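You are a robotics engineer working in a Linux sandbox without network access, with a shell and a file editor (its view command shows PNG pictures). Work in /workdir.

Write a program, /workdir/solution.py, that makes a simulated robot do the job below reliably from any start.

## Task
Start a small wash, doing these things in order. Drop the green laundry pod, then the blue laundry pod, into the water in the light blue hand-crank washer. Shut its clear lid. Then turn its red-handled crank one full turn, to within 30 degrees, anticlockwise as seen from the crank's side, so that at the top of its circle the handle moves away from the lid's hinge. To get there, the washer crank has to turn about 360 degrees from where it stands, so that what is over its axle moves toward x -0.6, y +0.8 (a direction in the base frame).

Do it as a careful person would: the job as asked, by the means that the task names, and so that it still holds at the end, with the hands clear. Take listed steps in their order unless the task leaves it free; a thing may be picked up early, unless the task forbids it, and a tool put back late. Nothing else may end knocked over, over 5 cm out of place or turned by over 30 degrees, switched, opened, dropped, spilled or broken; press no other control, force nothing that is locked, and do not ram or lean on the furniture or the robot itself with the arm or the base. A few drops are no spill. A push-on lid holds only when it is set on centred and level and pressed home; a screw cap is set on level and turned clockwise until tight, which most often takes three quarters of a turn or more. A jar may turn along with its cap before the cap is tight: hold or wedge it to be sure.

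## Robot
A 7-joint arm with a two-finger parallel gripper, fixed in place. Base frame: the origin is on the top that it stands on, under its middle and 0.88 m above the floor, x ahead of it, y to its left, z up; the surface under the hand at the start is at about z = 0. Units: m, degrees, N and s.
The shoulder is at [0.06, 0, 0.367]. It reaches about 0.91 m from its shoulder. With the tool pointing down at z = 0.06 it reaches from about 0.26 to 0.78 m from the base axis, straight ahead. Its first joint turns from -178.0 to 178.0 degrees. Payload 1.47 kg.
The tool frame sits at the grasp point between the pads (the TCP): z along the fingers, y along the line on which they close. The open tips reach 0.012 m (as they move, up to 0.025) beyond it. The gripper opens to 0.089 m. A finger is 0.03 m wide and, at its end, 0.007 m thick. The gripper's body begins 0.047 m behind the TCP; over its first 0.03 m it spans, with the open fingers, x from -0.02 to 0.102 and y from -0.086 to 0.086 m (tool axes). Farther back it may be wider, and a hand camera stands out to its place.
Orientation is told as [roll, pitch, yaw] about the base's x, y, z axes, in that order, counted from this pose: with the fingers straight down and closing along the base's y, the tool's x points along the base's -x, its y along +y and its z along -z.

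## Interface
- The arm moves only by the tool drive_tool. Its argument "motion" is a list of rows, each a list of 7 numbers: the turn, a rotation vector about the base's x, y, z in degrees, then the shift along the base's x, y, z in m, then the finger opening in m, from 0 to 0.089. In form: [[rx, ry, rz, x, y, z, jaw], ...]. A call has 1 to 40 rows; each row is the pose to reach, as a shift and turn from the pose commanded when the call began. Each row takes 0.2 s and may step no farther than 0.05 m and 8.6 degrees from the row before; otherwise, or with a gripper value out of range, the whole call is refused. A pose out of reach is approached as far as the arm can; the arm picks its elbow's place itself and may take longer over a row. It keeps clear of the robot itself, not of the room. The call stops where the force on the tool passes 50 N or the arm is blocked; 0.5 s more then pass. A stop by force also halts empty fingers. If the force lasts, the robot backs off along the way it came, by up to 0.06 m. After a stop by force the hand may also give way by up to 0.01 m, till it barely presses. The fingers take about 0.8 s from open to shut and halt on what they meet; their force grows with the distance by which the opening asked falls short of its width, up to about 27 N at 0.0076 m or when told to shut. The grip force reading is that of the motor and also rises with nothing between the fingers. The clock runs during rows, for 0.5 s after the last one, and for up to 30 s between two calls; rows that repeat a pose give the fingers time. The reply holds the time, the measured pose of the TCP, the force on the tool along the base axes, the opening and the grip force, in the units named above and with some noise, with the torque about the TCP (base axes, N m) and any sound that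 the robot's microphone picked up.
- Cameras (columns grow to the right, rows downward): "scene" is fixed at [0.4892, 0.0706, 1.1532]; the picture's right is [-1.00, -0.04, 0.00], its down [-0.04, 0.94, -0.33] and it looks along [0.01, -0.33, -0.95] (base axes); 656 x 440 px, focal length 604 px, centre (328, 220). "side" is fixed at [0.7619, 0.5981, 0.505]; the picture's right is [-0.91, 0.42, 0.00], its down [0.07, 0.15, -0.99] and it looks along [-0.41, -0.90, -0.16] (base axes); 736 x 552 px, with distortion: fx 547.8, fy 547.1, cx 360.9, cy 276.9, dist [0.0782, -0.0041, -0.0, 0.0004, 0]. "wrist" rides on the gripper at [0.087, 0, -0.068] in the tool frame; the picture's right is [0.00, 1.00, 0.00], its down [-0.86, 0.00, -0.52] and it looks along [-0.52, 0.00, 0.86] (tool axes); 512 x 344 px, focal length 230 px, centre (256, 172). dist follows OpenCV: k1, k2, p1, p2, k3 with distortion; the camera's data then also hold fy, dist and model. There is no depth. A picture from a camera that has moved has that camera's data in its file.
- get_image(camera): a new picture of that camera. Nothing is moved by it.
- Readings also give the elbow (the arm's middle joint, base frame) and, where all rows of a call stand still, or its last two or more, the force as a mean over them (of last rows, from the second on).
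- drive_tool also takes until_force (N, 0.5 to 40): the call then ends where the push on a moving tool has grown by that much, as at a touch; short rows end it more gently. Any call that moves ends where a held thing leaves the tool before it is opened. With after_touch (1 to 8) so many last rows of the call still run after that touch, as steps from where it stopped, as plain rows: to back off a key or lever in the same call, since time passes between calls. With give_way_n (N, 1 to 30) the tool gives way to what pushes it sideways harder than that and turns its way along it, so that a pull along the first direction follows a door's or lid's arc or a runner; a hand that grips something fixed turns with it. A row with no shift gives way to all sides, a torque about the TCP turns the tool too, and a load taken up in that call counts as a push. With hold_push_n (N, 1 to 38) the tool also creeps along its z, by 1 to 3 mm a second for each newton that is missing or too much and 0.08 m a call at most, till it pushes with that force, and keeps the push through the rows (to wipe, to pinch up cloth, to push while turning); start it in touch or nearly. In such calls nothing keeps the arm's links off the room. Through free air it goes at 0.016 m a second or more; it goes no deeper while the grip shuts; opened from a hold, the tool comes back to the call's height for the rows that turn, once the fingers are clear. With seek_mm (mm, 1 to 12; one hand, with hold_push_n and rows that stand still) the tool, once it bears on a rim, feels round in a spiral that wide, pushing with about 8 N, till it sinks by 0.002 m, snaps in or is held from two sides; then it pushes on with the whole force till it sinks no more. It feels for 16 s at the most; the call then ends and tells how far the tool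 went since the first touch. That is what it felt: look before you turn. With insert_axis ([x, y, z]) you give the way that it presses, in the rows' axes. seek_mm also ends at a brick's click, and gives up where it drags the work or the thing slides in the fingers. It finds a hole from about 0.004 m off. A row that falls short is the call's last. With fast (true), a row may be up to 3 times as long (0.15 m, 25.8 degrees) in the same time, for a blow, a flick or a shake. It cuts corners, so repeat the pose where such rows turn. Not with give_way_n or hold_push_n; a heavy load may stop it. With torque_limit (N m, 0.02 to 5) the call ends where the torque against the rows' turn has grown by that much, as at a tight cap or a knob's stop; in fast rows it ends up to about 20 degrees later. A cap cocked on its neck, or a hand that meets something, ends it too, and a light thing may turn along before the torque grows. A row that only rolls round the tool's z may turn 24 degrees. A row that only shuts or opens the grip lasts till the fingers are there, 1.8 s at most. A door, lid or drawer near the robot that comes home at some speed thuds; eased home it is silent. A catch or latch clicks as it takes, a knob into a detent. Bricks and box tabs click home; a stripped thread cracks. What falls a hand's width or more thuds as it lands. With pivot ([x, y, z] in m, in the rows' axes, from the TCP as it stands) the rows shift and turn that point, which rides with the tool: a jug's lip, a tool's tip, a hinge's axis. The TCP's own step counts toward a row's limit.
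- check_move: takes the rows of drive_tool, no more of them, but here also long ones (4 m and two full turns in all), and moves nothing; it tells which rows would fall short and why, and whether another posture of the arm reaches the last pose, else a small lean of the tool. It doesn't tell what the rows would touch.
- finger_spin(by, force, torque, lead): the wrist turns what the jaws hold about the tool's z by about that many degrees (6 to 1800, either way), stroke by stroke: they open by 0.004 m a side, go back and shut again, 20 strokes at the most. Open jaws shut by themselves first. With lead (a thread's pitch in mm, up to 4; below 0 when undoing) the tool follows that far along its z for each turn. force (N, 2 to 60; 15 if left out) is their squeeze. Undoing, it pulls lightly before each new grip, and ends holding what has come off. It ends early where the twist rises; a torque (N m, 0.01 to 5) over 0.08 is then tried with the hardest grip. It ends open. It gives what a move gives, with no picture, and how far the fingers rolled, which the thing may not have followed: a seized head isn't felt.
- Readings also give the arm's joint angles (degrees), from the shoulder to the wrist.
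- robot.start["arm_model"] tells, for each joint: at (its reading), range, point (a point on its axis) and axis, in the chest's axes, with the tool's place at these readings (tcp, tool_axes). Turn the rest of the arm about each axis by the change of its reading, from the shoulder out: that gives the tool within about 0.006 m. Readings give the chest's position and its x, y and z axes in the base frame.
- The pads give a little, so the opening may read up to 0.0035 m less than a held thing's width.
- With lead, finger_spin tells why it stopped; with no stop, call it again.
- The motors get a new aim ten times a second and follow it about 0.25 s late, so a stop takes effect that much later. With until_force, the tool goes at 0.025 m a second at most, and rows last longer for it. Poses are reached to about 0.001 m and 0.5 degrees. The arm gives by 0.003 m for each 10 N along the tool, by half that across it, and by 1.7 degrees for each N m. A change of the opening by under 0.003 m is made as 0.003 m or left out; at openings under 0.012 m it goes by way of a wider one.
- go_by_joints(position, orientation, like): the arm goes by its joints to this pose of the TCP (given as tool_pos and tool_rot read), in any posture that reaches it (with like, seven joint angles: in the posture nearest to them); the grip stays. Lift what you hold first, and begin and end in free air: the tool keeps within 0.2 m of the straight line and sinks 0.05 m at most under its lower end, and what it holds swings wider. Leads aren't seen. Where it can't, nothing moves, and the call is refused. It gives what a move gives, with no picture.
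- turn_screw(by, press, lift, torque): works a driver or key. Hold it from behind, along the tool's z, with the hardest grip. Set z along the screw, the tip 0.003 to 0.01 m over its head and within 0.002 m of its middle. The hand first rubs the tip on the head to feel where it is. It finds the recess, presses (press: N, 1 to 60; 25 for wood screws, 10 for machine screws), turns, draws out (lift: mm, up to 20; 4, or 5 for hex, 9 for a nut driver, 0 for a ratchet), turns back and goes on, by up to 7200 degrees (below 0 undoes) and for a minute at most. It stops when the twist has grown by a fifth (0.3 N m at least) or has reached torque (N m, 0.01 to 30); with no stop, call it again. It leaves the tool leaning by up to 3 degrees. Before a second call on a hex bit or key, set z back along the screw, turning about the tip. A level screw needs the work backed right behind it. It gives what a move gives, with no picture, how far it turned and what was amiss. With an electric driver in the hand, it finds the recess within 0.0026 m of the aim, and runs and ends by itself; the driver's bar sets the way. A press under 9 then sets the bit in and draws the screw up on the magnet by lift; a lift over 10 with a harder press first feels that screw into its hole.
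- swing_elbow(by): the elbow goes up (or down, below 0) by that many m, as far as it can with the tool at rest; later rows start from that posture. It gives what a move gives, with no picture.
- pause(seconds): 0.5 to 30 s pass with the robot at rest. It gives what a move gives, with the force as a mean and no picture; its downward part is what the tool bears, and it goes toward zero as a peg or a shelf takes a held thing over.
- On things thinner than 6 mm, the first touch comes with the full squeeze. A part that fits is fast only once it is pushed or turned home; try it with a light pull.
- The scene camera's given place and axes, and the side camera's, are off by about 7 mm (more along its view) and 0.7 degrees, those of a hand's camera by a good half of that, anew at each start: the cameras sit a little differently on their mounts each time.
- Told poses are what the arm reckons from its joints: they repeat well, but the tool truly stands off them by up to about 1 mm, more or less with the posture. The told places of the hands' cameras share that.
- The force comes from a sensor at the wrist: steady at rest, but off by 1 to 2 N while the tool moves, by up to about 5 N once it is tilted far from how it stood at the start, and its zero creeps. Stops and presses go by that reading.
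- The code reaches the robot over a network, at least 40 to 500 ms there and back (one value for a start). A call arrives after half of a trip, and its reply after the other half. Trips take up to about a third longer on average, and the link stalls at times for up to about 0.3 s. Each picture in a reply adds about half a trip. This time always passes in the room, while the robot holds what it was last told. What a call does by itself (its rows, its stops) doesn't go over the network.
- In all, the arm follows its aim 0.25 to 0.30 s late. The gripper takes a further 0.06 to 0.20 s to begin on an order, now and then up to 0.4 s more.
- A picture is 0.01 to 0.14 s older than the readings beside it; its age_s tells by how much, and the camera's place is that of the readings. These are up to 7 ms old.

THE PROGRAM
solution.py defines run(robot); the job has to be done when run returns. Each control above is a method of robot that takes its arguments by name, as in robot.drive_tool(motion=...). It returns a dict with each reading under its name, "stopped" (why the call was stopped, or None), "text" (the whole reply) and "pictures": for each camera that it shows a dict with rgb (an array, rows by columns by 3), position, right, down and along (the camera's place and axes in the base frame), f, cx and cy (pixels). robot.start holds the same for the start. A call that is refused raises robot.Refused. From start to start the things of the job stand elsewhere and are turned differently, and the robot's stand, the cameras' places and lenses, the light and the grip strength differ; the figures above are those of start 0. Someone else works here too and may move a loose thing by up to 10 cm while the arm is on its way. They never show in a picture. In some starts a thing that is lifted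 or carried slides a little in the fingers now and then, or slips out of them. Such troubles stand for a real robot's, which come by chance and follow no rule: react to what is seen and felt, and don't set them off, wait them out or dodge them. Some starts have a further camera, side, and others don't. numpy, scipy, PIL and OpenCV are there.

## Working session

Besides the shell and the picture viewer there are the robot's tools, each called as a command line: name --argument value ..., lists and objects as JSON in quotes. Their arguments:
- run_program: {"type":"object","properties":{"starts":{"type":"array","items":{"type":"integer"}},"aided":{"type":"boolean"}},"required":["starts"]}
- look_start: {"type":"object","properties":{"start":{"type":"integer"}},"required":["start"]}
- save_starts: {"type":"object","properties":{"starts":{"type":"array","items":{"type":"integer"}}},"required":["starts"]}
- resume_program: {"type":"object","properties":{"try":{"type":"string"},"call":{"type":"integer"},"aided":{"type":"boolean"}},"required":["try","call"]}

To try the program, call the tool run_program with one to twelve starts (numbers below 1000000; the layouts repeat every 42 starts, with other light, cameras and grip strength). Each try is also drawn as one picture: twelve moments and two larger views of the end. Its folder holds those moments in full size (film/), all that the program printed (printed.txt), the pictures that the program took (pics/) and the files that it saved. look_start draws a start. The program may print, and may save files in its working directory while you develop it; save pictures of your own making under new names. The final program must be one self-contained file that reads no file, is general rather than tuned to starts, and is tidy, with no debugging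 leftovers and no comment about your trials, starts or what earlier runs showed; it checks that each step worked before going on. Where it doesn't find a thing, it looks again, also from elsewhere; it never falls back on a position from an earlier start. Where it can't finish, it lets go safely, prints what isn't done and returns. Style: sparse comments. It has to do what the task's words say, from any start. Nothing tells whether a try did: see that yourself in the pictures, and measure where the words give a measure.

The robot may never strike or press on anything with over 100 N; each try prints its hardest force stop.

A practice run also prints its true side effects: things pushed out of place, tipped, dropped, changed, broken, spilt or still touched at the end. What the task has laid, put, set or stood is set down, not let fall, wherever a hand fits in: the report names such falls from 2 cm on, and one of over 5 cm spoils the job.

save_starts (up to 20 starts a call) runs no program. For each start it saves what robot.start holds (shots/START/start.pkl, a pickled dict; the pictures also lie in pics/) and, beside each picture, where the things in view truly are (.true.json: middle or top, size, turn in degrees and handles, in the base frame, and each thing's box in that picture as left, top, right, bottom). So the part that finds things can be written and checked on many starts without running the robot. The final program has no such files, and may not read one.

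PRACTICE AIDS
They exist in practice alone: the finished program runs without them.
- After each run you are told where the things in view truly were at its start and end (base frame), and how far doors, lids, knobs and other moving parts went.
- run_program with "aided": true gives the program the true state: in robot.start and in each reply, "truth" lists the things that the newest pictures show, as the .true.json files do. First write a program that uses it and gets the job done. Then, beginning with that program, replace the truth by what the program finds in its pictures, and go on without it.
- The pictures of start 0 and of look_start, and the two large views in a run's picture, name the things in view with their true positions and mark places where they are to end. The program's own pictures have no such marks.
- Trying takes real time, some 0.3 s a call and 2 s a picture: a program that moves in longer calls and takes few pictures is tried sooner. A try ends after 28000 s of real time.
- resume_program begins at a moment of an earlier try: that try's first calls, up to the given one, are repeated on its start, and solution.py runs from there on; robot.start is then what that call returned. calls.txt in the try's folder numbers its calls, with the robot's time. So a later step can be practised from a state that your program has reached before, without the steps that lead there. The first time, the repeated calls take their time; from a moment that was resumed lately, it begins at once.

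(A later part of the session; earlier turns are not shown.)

```bash
cd /workdir/dev; cat build.sh; ./build.sh dbg_tail.py; wc -l ../solution.py parts/*; cat dbg_tail.py; cat anom.sh
```

```text
#!/bin/sh
cat /workdir/dev/parts/[0-9]*.py > /workdir/solution.py
for f in "$@"; do cat $f >> /workdir/solution.py; done
  1850 ../solution.py
   131 parts/1_arm.py
   243 parts/2_world.py
   479 parts/3_plan.py
   198 parts/4_see.py
   215 parts/5_things.py
   114 parts/6_move.py
   422 parts/7_job.py
  3652 total


import time as _time, functools as _ft
_T0=_time.process_time();_ROBOT=[None]
def _log(*a): print('[%4.0f %3.0f]'%(_ROBOT[0].reply.get('t',0) if _ROBOT[0] else 0,_time.process_time()-_T0),*a,flush=True)
def _wrap(cls,name,after):
    f=getattr(cls,name)
    def g(self,*a,**k):
        r=f(self,*a,**k);after(self,r,*a,**k);return r
    setattr(cls,name,g)
def _P(p): return None if p is None else '(%.4f %.4f %.1f)'%(*p.origin[:2],p.yaw/DEG)
def _Q(q): return str(np.round(to_reading(q)).astype(int).tolist()).replace(' ','')
_wrap(Arm,'__init__',lambda s,r,*a:_ROBOT.__setitem__(0,s))
def _note(s,r,reply,aim=None):
    heard=[l for l in reply['text'].split('\n') if 'heard' in l]
    if r or heard: _log('   !',r,heard,'F',reply['wrist_force'],'pos',reply['tool_pos'])
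_wrap(Arm,'note',_note)
_STD=('t:','tool_pos','tool_rot','wrist_force','ft_torque','opening','grip_force','joint angles','elbow:','chest ','stops so far','stopped:','heard')
def _odd(s,r,reply,aim=None):
    for l in reply['text'].split('\n'):
        if l.strip() and not l.startswith(_STD) and l not in _SEEN:
            _SEEN.add(l);_log('   ODD',l[:150],reply['joint angles'])
_SEEN=set()
_wrap(Arm,'note',_odd)
def _bj(s,r,goal,like):
    dev=np.abs(s.q-goal).max()/DEG;cl=s.world.clearances(s.q[None],s.jaw);k=min(cl,key=lambda n:cl[n][0])
    if r or dev>6 or cl[k][0]<.5: _log('   go',r,_Q(goal),'dev %.0f'%dev,k,'%.2f'%cl[k][0])
_wrap(Arm,'by_joints',_bj)
_wrap(Arm,'travel',lambda s,r,g: r and _log('  travel',r))
_wrap(Arm,'grip',lambda s,r,j: (0.01<j<0.029 or .039<j<.04) and _log('  grip',s.opening,s.reply['grip_force'],'F',s.reply['wrist_force'],'crank %.0f'%(s.world.crank/DEG)))
_wrap(Job,'reach',lambda s,p,m,plans=None:_log('reach',type(m).__name__,'%.2f'%p.clearance,_Q(s.arm.q),'%.0f-%.0f'%(m.start/DEG,m.end/DEG) if hasattr(m,'start') else ''))
_wrap(WasherFit,'__init__',lambda s,r,v,*a:_log('  fit',len(v),_P(s.washer),'c %.1f'%(s.crank/DEG),s.matched.astype(int),s.share.round(2),s.sound,(s.mount/[1e-3,1e-3,1e-3,DEG,DEG,DEG]).round(1) if len(v)>1 else ''))
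_wrap(Job,'pods_in',lambda s,r,v,c:_log('  pods',c,[(_P(p),round(float(p.likeness),2),bool(p.whole),'E'*p.on_edge) for p in r]))
_wrap(Job,'in_tub',lambda s,r,v,c:_log('  tub',c,r if r is None else r.round(3)))
_fr=fit_room
def fit_room(v):
    r=_fr(v);_log('room',len(v),'%.2f'%r[0],_P(r[1]));return r
_print=print
def print(*a,**k):
    with open('log.txt','a') as f: _print(*a,file=f)
    if not str(a[0]).startswith('['): _print(*a,**k)
import json as _json
_JOB=[None]
_wrap(Job,'__init__',lambda s,r,*a:_JOB.__setitem__(0,s))
def _view(s,r,cam):
    w=s.world;f=lambda p:p and [*map(float,p.origin[:2]),float(p.yaw)]
    with open('views.txt','a') as o: o.write(_json.dumps(dict(cam=cam,q=s.q.tolist(),jaw=s.opening,mount=_JOB[0].mount.tolist(),washer=f(w.washer),room=f(w.room),crank=float(w.crank),eye=r.eye.tolist()))+'\n')
_wrap(Arm,'view',_view)
#!/bin/sh
# anomalies in the logs of a run batch
for d in /workdir/runs/$1*; do echo "== $(basename $d) $(tail -1 $d/log.txt)"; grep -E "^\S+.*(   !|travel|False|room [0-9] 0\.[0-7]|tub .* None|reach [A-Za-z]* (-|0\.[0-6])|dev (1[5-9]|[2-9][0-9])|dev [0-9]* [a-z]* (-|0\.[0-4])|pods [a-z]* \[\]$|Crank)" $d/log.txt | grep -v "pods .*False" | sed 's/the force on the tool changed.*as far along as the tool got/touch/' | cut -c1-170; done
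```

```bash
cd /workdir/dev/parts; cat 1_arm.py 2_world.py
```

```text
"""Start a small wash: green pod, blue pod, shut the lid, one turn of the crank."""
import cv2
import numpy as np
from scipy.optimize import least_squares
from scipy.spatial.transform import Rotation

DEG = np.pi / 180
EX, EY, EZ = np.eye(3)
TOOL_DOWN = np.diag([-1.0, 1.0, -1.0])


class Trouble(Exception):
    """A step could not be done."""


def turn(axis, angle):
    angle = np.asarray(angle, float)
    flat = Rotation.from_rotvec(angle.reshape(-1, 1) * axis).as_matrix()
    return flat.reshape(angle.shape + (3, 3))


def lean(x, y):
    return Rotation.from_rotvec(np.stack([x, y, 0 * x], -1).reshape(-1, 3)).as_matrix().reshape(x.shape + (3, 3))


def apply(rot, vec):
    return (rot @ np.asarray(vec)[..., None])[..., 0]


def unit(vec):
    return vec / np.linalg.norm(vec, axis=-1, keepdims=True)


def wrap(angle, period=2 * np.pi):
    return (angle + period / 2) % period - period / 2


def stack(*columns):
    return np.stack(np.broadcast_arrays(*columns), -1)


class Placement:
    """A frame that stands on the counter, given in the base frame."""

    def __init__(self, x, y, yaw):
        self.origin = np.array([x, y, 0.0])
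        self.yaw = yaw
        self.rot = turn(EZ, yaw)

    def to_base(self, points):
        return np.asarray(points) @ self.rot.T + self.origin

    def to_local(self, points):
        return (np.asarray(points) - self.origin) @ self.rot


# ---------------------------------------------------------------- kinematics

SHOULDER = np.array([0.06, 0.0, 0.367])
LINKS = [(SHOULDER, 0), ((0, 0, 0), -1), ((0, -0.293, 0), 1), ((0.0525, 0, 0), 1),
         ((0.0775, -0.3425, 0), 1), ((0, 0, 0), 1), ((0.076, 0.097, 0), -1)]
FLANGE_TO_TCP = 0.15
Q_LOW = np.array([-168, -75, -88, 7, -168, -88, -167]) * DEG
Q_HIGH = np.array([168, 95, 88, 150, 168, 170, 167]) * DEG
Q_SLACK = 4 * DEG
EASY_LOW = np.array([-150, -60, -45, 17, -100, -60, -156]) * DEG
EASY_HIGH = np.array([150, 65, 45, 135, 100, 150, 156]) * DEG


def from_reading(angles):
    q = np.array(angles, float)
    q[3] = 180 - q[3]
    return q * DEG


def to_reading(q):
    angles = q / DEG
    angles[3] = 180 - angles[3]
    return angles.tolist()


def chain(q):
    """Axes and origins of the seven links and the tool, for rows of joint angles."""
    n = len(q)
    rots, origins = np.empty((n, 8, 3, 3)), np.empty((n, 8, 3))
    x, y, z = (np.tile(axis, (n, 1)) for axis in (EX, EY, EZ))
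    at = np.zeros((n, 3))
    cos, sin = np.cos(q)[..., None], np.sin(q)[..., None]
    for i, (offset, twist) in enumerate(LINKS):
        at = at + offset[0] * x + offset[1] * y + offset[2] * z
        if twist:
            y, z = twist * z, -twist * y
        x, y = cos[:, i] * x + sin[:, i] * y, cos[:, i] * y - sin[:, i] * x
        rots[:, i, :, 0], rots[:, i, :, 1], rots[:, i, :, 2], origins[:, i] = x, y, z, at
    rots[:, 7], origins[:, 7] = rots[:, 6], at + FLANGE_TO_TCP * z
    return rots, origins


def tool_pose(q):
    rots, origins = chain(np.atleast_2d(q))
    return (origins[:, 7], rots[:, 7]) if np.ndim(q) == 2 else (origins[0, 7], rots[0, 7])


def solve(q, pos, rot, steps, slack):
    """Least-motion inverse kinematics, as the robot does it; gives the angles and the miss."""
    for step in range(steps + 1):
        rots, origins = chain(q)
        spin = 0.5 * np.cross(rots[:, 7], rot, axis=1).sum(2)
        shift = pos - origins[:, 7]
        if step == steps:
            break
        axes = rots[:, :7, :, 2]
        jac = np.concatenate([np.cross(axes, origins[:, 7:] - origins[:, :7]), axes], 2)
        gram = jac.transpose(0, 2, 1) @ jac + 2e-4 * np.eye(6)
        move = (jac @ np.linalg.solve(gram, np.concatenate([shift, spin], 1)[..., None]))[..., 0]
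        move *= 0.4 / np.maximum(0.4, np.abs(move).max(1, keepdims=True))
        q = np.clip(q + move, Q_LOW - slack, Q_HIGH + slack)
    askew = np.linalg.norm(rot - rots[:, 7], axis=(1, 2))
    return q, np.linalg.norm(shift, axis=1) + 0.1 * askew


def track(q, pos, rot, key=0, slack=Q_SLACK):
    """Postures along tool paths (N, K, ...), followed both ways from the pose `key`."""
    path, miss = np.empty(pos.shape[:2] + (7,)), np.empty(pos.shape[:2])
    path[:, key], miss[:, key] = solve(q, pos[:, key], rot[:, key], 14, slack)
    for k in [*range(key + 1, pos.shape[1]), *range(key - 1, -1, -1)]:
        before = path[:, k - 1 if k > key else k + 1]
        path[:, k], miss[:, k] = solve(before, pos[:, k], rot[:, k], 3, slack)
    return path, miss.max(1)


# ---------------------------------------------------------------- shapes and clearance

ARM, HAND, PAD = range(3)
WANTED_GAP = np.array([0.022, 0.012, 0.007])
TRAVEL_GAP = np.array([0.022, 0.019, 0.019])

# Link (-1 is the base, 7 the tool), two ends, radius, number of spheres.
CAPSULES = [
    (-1, (0.06, 0, 0.12), (0.06, 0, 0.24), 0.052, 3),
    (0, (0, 0, -0.07), (0, 0, 0), 0.051, 2),
    (0, (0, -0.02, 0), (0, 0.03, 0), 0.053, 2),
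    (1, (0, 0, 0.08), (0, -0.11, 0.075), 0.054, 3),
    (1, (0, -0.12, 0.03), (0, -0.19, 0), 0.051, 2),
    (2, (0, 0, -0.08), (0.035, 0, -0.03), 0.049, 2),
    (2, (0.0525, 0.031, 0), (0.0525, -0.025, 0), 0.055, 2),
    (3, (0, 0, 0.078), (0.0775, -0.085, 0.072), 0.053, 4),
    (3, (0.0775, -0.08, 0.03), (0.0775, -0.075, -0.006), 0.047, 2),
    (3, (0.0775, -0.11, 0), (0.0775, -0.17, 0), 0.044, 3),
    (4, (0, 0.003, -0.14), (0, 0.035, -0.1), 0.044, 2),
    (4, (0, 0.055, -0.065), (0, 0.06, 0), 0.043, 3),
    (5, (0, 0, -0.025), (0, 0, 0.03), 0.045, 2),
    (5, (0.038, 0, 0.012), (0.076, 0, 0), 0.049, 2),
    (5, (0.076, 0.03, 0), (0.076, 0.06, 0), 0.046, 2),
    (7, (0, 0, -0.16), (0, 0, -0.16), 0.047, 1),
    (7, (0.005, -0.048, -0.16), (0.005, -0.048, -0.16), 0.014, 1),
    (7, (0, -0.015, -0.125), (0, 0.015, -0.125), 0.04, 2),
    (7, (0, -0.026, -0.092), (0, 0.026, -0.092), 0.032, 3),
    (7, (0, -0.036, -0.066), (0, 0.036, -0.066), 0.023, 4),
    (7, (-0.044, -0.009, -0.089), (-0.044, 0.009, -0.089), 0.016, 2),
    (7, (-0.044, -0.009, -0.111), (-0.044, 0.009, -0.111), 0.016, 2),
    (7, (0.048, 0, -0.114), (0.068, 0, -0.099), 0.011, 2),
    (7, (0.093, 0, -0.078), (0.093, 0, -0.078), 0.022, 1)]
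BALLS = [(link, centre, radius) for link, a, b, radius, count in CAPSULES
         for centre in np.linspace(a, b, count)]
BALL_LINK = np.array([ball[0] for ball in BALLS])
BALL_CENTRE = np.array([ball[1] for ball in BALLS])
FINGER_RADII = [0.012, 0.014, 0.015, 0.011, 0.011, 0.01, 0.01, 0.006, 0.006, 0.006]
FINGER_KINDS = [HAND] * 3 + [PAD] * 7
RADIUS = np.array([ball[2] for ball in BALLS] + FINGER_RADII * 2)
LINK = np.r_[BALL_LINK, [7] * 2 * len(FINGER_RADII)]
KIND = np.r_[np.where(BALL_LINK == 7, HAND, ARM), FINGER_KINDS * 2]
BULKY = (RADIUS > 0.0105)[:, None]
SELF_PAIRS = np.nonzero(((LINK[:, None] >= 5) & (LINK <= 2) & (BULKY | (LINK <= 0)))
                        | ((LINK[:, None] == 4) & (LINK <= 1))
                        | ((LINK[:, None] == 7) & (LINK >= 3) & (LINK <= 4) & BULKY))
SELF_GAP = RADIUS[SELF_PAIRS[0]] + RADIUS[SELF_PAIRS[1]] + 0.012 * (LINK[SELF_PAIRS[1]] <= 0)

# The robot's own stand, in the base frame. Boxes are two corners, posts are x, y, radius, top.
STAND_BOXES = [((-0.17, -0.131, 0.066), (0.146, 0.212, 0.101)),
               ((-0.15, 0.07, 0.79), (-0.015, 0.23, 0.88)),
               ((-0.03, -0.03, 0.1), (0.02, 0.03, 0.15))]
STAND_POSTS = [(-0.115, 0.17, 0.031, 0.86), (0.0, 0.0, 0.105, 0.07), (0.06, 0.0, 0.064, 0.11)]

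# The workplace in its own frame: x along the wall from the sink, y out from the wall.
COUNTER_LENGTH, COUNTER_DEPTH = 1.75, 0.62
SHELF_DEPTH, SHELF_TOP = 0.245, 0.59
ROOM_BOXES = [((-2, -1, -1), (3, 0, 3)),
              ((COUNTER_LENGTH, -1, -1), (3, 3, 3)),
              ((-2, -1, 0.567), (3, SHELF_DEPTH, SHELF_TOP)),
              ((-2, -1, 0.915), (3, SHELF_DEPTH, 1.3)),
              ((-2, -1, SHELF_TOP), (0.505, 0.225, 0.92)),
              ((1.025, -1, SHELF_TOP), (3, 0.225, 0.69)),
              ((1.28, -1, SHELF_TOP), (3, 0.225, 0.92)),
              ((0.75, -1, 0.535), (0.77, 0.22, 0.57)),
              ((0.75, -1, 0.41), (0.77, 0.03, 0.92)),
              ((0.75, -1, 0.885), (0.77, 0.22, 0.92)),
              ((-0.5, -1, -1), (0.0, 0.3, 0.57)),
              ((1.235, 0.11, -1), (1.345, 0.29, 0.04)),
              ((1.28, 0.19, -1), (1.4, 0.27, 0.1)),
              ((1.39, 0.35, -1), (1.56, 0.46, 0.08)),
              ((0.57, 0.13, 0.2), (0.59, 0.2, 0.238)),
              ((0.11, 0.44, -1), (0.21, 0.54, 0.035))]
ROOM_POSTS = [(0.58, 0.141, 0.051, 0.17), (0.58, 0.141, 0.02, 0.238), (0.336, 0.192, 0.064, 0.147),
              (0.41, 0.219, 0.016, 0.14), (0.43, 0.226, 0.014, 0.14), (0.16, 0.1, 0.043, 0.225),
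              (1.5, 0.25, 0.152, 0.33)]

# The washer in its own frame: x along the crank's axle, y toward the lid's hinge.
RIM_INSIDE, RIM_RADIUS, RIM_TOP, WATER_LEVEL = 0.1083, 0.115, 0.21, 0.105
HINGE = np.array([0.0, 0.12, 0.216])
LID_RADIUS, LID_FACE, LID_OPEN, KNOB_OUT = 0.116, 0.005, 75 * DEG, 0.171
AXLE_HEIGHT, CRANK_THROW = 0.15, 0.075
HANDLE_FROM, HANDLE_TO, HANDLE_RADIUS = 0.148, 0.215, 0.011
WASHER_BOXES = [((-0.125, -0.101, -1), (0.125, 0.101, 0.013)),
                ((0.095, -0.029, -1), (0.126, 0.029, 0.192)),
                ((0.12, -0.015, 0.135), (0.138, 0.015, 0.165)),
                ((-0.026, 0.108, 0.195), (0.026, 0.13, 0.224))]

POD_WIDTH, POD_DIAGONAL, POD_HEIGHT, POD_ON_EDGE = 0.033, 0.045, 0.017, 0.04


class Pod(Placement):
    """A pod as a picture shows it. On edge, its faces look along its y."""

    def __init__(self, middle, yaw, on_edge=False, likeness=0.0, whole=False):
        super().__init__(middle[0], middle[1], yaw)
        self.on_edge, self.likeness, self.whole = on_edge, likeness, whole


def finger_reach(jaw):
    """How far the finger tips reach past the TCP."""
    return np.sqrt(0.055 ** 2 - (jaw / 2 - 0.0085) ** 2) - 0.03


def finger_balls(jaw):
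    half, tip = jaw / 2, finger_reach(jaw)
    swing = np.arcsin((half - 0.0085) / 0.055) + 26 * DEG
    one = np.stack([stack(0, 0.035 + 0.046 * np.sin(swing), 0.046 * np.cos(swing) - 0.091),
                    stack(0, half + 0.025, tip - 0.061), stack(0, half + 0.012, tip - 0.046),
                    stack(-0.006, half + 0.008, tip - 0.031), stack(0.006, half + 0.008, tip - 0.031),
                    stack(-0.007, half + 0.005, tip - 0.017), stack(0.007, half + 0.005, tip - 0.017),
                    *(stack(x, half + 0.0035, tip - 0.0055) for x in (-0.01, 0, 0.01))], 1)
    return np.concatenate([one, one * [1, -1, 1]], 1)


def robot_balls(q, jaw):
    rots, origins = chain(q)
    parts = [np.broadcast_to(BALL_CENTRE[BALL_LINK < 0], (len(q), (BALL_LINK < 0).sum(), 3))]
    for link in np.unique(BALL_LINK[BALL_LINK >= 0]):
        parts.append(BALL_CENTRE[BALL_LINK == link] @ rots[:, link].transpose(0, 2, 1) + origins[:, link, None])
    fingers = finger_balls(np.broadcast_to(jaw, len(q)))
    parts.append(fingers @ rots[:, 7].transpose(0, 2, 1) + origins[:, 7, None])
    return np.concatenate(parts, 1)


def outside(*overs):
    """Signed distance from how far a point lies beyond each pair of a solid's faces."""
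    deepest, square = overs[0], np.maximum(overs[0], 0) ** 2
    for over in overs[1:]:
        deepest, square = np.maximum(deepest, over), square + np.maximum(over, 0) ** 2
    return np.sqrt(square) + np.minimum(deepest, 0)


def split(points):
    return np.ascontiguousarray(np.moveaxis(points, -1, 0), np.float32)


def distance_to_solids(points, boxes=(), posts=()):
    x, y, z = xyz = split(points)
    nearest = np.full(x.shape, 9, np.float32)
    for low, high in boxes:
        np.minimum(nearest, outside(*(np.maximum(a - v, v - b) for v, a, b in zip(xyz, low, high))), nearest)
    for px, py, radius, top in posts:
        np.minimum(nearest, outside(np.sqrt((x - px) ** 2 + (y - py) ** 2) - radius, z - top), nearest)
    return nearest


def distance_to_tub(points):
    x, y, z = split(points)
    wall = outside(np.abs(np.hypot(x, y) - (RIM_RADIUS - 0.006) + 0.09 * np.maximum(RIM_TOP - z, 0)) - 0.006,
                   z - RIM_TOP - 0.002)
    return np.minimum(wall, distance_to_solids(points, WASHER_BOXES, [(0.0, 0.0, 0.09, WATER_LEVEL + 0.01)]))


def distance_to_lid(points, lowest, highest):
    """Distance to all that the lid and its knob sweep between two angles."""
    x, y, z = split(points - HINGE)
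    angle = np.clip(np.arctan2(z, -y), lowest, highest).astype(np.float32)
    cos, sin = np.cos(angle), np.sin(angle)
    out, up = z * sin - y * cos, y * sin + z * cos
    disc = outside(np.sqrt(x * x + (out - 0.12) ** 2) - LID_RADIUS, np.abs(up - 0.002) - 0.003)
    knob = outside(np.sqrt(x * x + (out - KNOB_OUT) ** 2) - 0.016, np.abs(up - 0.016) - 0.015)
    return disc, knob


def distance_to_crank(points, angle):
    x, y, z = split(points - AXLE_HEIGHT * EZ)
    cos, sin = np.float32(np.cos(angle)), np.float32(np.sin(angle))
    out, across = z * cos - y * sin, y * cos + z * sin
    arm = outside(np.abs(x - 0.14) - 0.007, np.abs(across) - 0.01, np.abs(out - CRANK_THROW / 2) - 0.047)
    handle = outside(np.sqrt(across ** 2 + (out - CRANK_THROW) ** 2) - HANDLE_RADIUS,
                     np.maximum(HANDLE_FROM - x, x - HANDLE_TO))
    return arm, handle


def handle_point(x, angle):
    return stack(x, -CRANK_THROW * np.sin(angle), AXLE_HEIGHT + CRANK_THROW * np.cos(angle))


class World:
    """What is known of the surroundings."""

    def __init__(self):
        self.stand_margin = 0.002
        self.room = None
        self.washer = None
        self.washer_doubt = 0.025
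        self.lid = (LID_OPEN - 3 * DEG, LID_OPEN + 3 * DEG)
        self.crank = 0.0
        self.pods = {}
        self.carrying = False

    def clearances(self, q, jaw, lid=None, crank=None, touching=(), wanted=WANTED_GAP):
        """Each posture's gap to each kind of thing, as a share of the gap wanted."""
        balls = robot_balls(q, jaw)
        pads, shares = KIND == PAD, {}

        def note(name, distance, doubt, among):
            if name in touching:
                among = among & ~pads
            shares[name] = ((distance - RADIUS) / (wanted[KIND] + doubt))[:, among].min(1)

        moving = LINK >= 1
        note('counter', balls[..., 2], 0.0, moving)
        note('stand', distance_to_solids(balls, STAND_BOXES, STAND_POSTS) - self.stand_margin, 0.0, moving)
        a, b = SELF_PAIRS
        apart = np.sqrt(sum((v[:, a] - v[:, b]) ** 2 for v in split(balls)))
        shares['self'] = (apart - SELF_GAP).min(1) / 0.018
        if self.room is not None:
            note('room', distance_to_solids(self.room.to_local(balls), ROOM_BOXES, ROOM_POSTS), 0.014, moving)
            if self.carrying:
                shares['edge'] = (COUNTER_DEPTH + 0.055 - self.room.to_local(balls[:, -1])[:, 1]) / 0.06
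        for colour, pod in self.pods.items():
            post = (float(pod.origin[0]), float(pod.origin[1]), 0.023, POD_ON_EDGE if pod.on_edge else POD_HEIGHT)
            note(colour, distance_to_solids(balls, posts=[post]), 0.0, moving)
        if self.washer is None:
            beyond = np.linalg.norm(balls[..., :2] - SHOULDER[:2], axis=-1)
            note('washer', outside(0.17 - beyond, balls[..., 2] - 0.44), 0.0, moving)
            return shares
        local, doubt = self.washer.to_local(balls), self.washer_doubt
        disc, knob = distance_to_lid(local, *(self.lid if lid is None else lid))
        arm, handle = distance_to_crank(local, self.crank if crank is None else crank)
        note('washer', np.minimum(distance_to_tub(local), arm), doubt, moving)
        note('lid', disc, doubt, moving)
        note('knob', knob, doubt, moving)
        note('handle', handle, doubt, moving)
        return shares

    def gaps(self, q, jaw, **state):
        return np.stack(list(self.clearances(q, jaw, **state).values()), 1)

    def clearance(self, q, jaw, **state):
        return self.gaps(q, jaw, **state).min(1)

    def sight_gap(self, eyes, places):
        """How narrowly the lines from each eye to some places pass the stand, the tub and its lid."""
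        lines = np.linspace(places, eyes[:, None], 24)[4:]
        gap = distance_to_solids(lines, STAND_BOXES, STAND_POSTS)
        if self.washer is not None:
            local = self.washer.to_local(lines)
            gap = np.min([gap, distance_to_tub(local), distance_to_lid(local, *self.lid)[0]], 0)
        return gap.min((0, 2))
```

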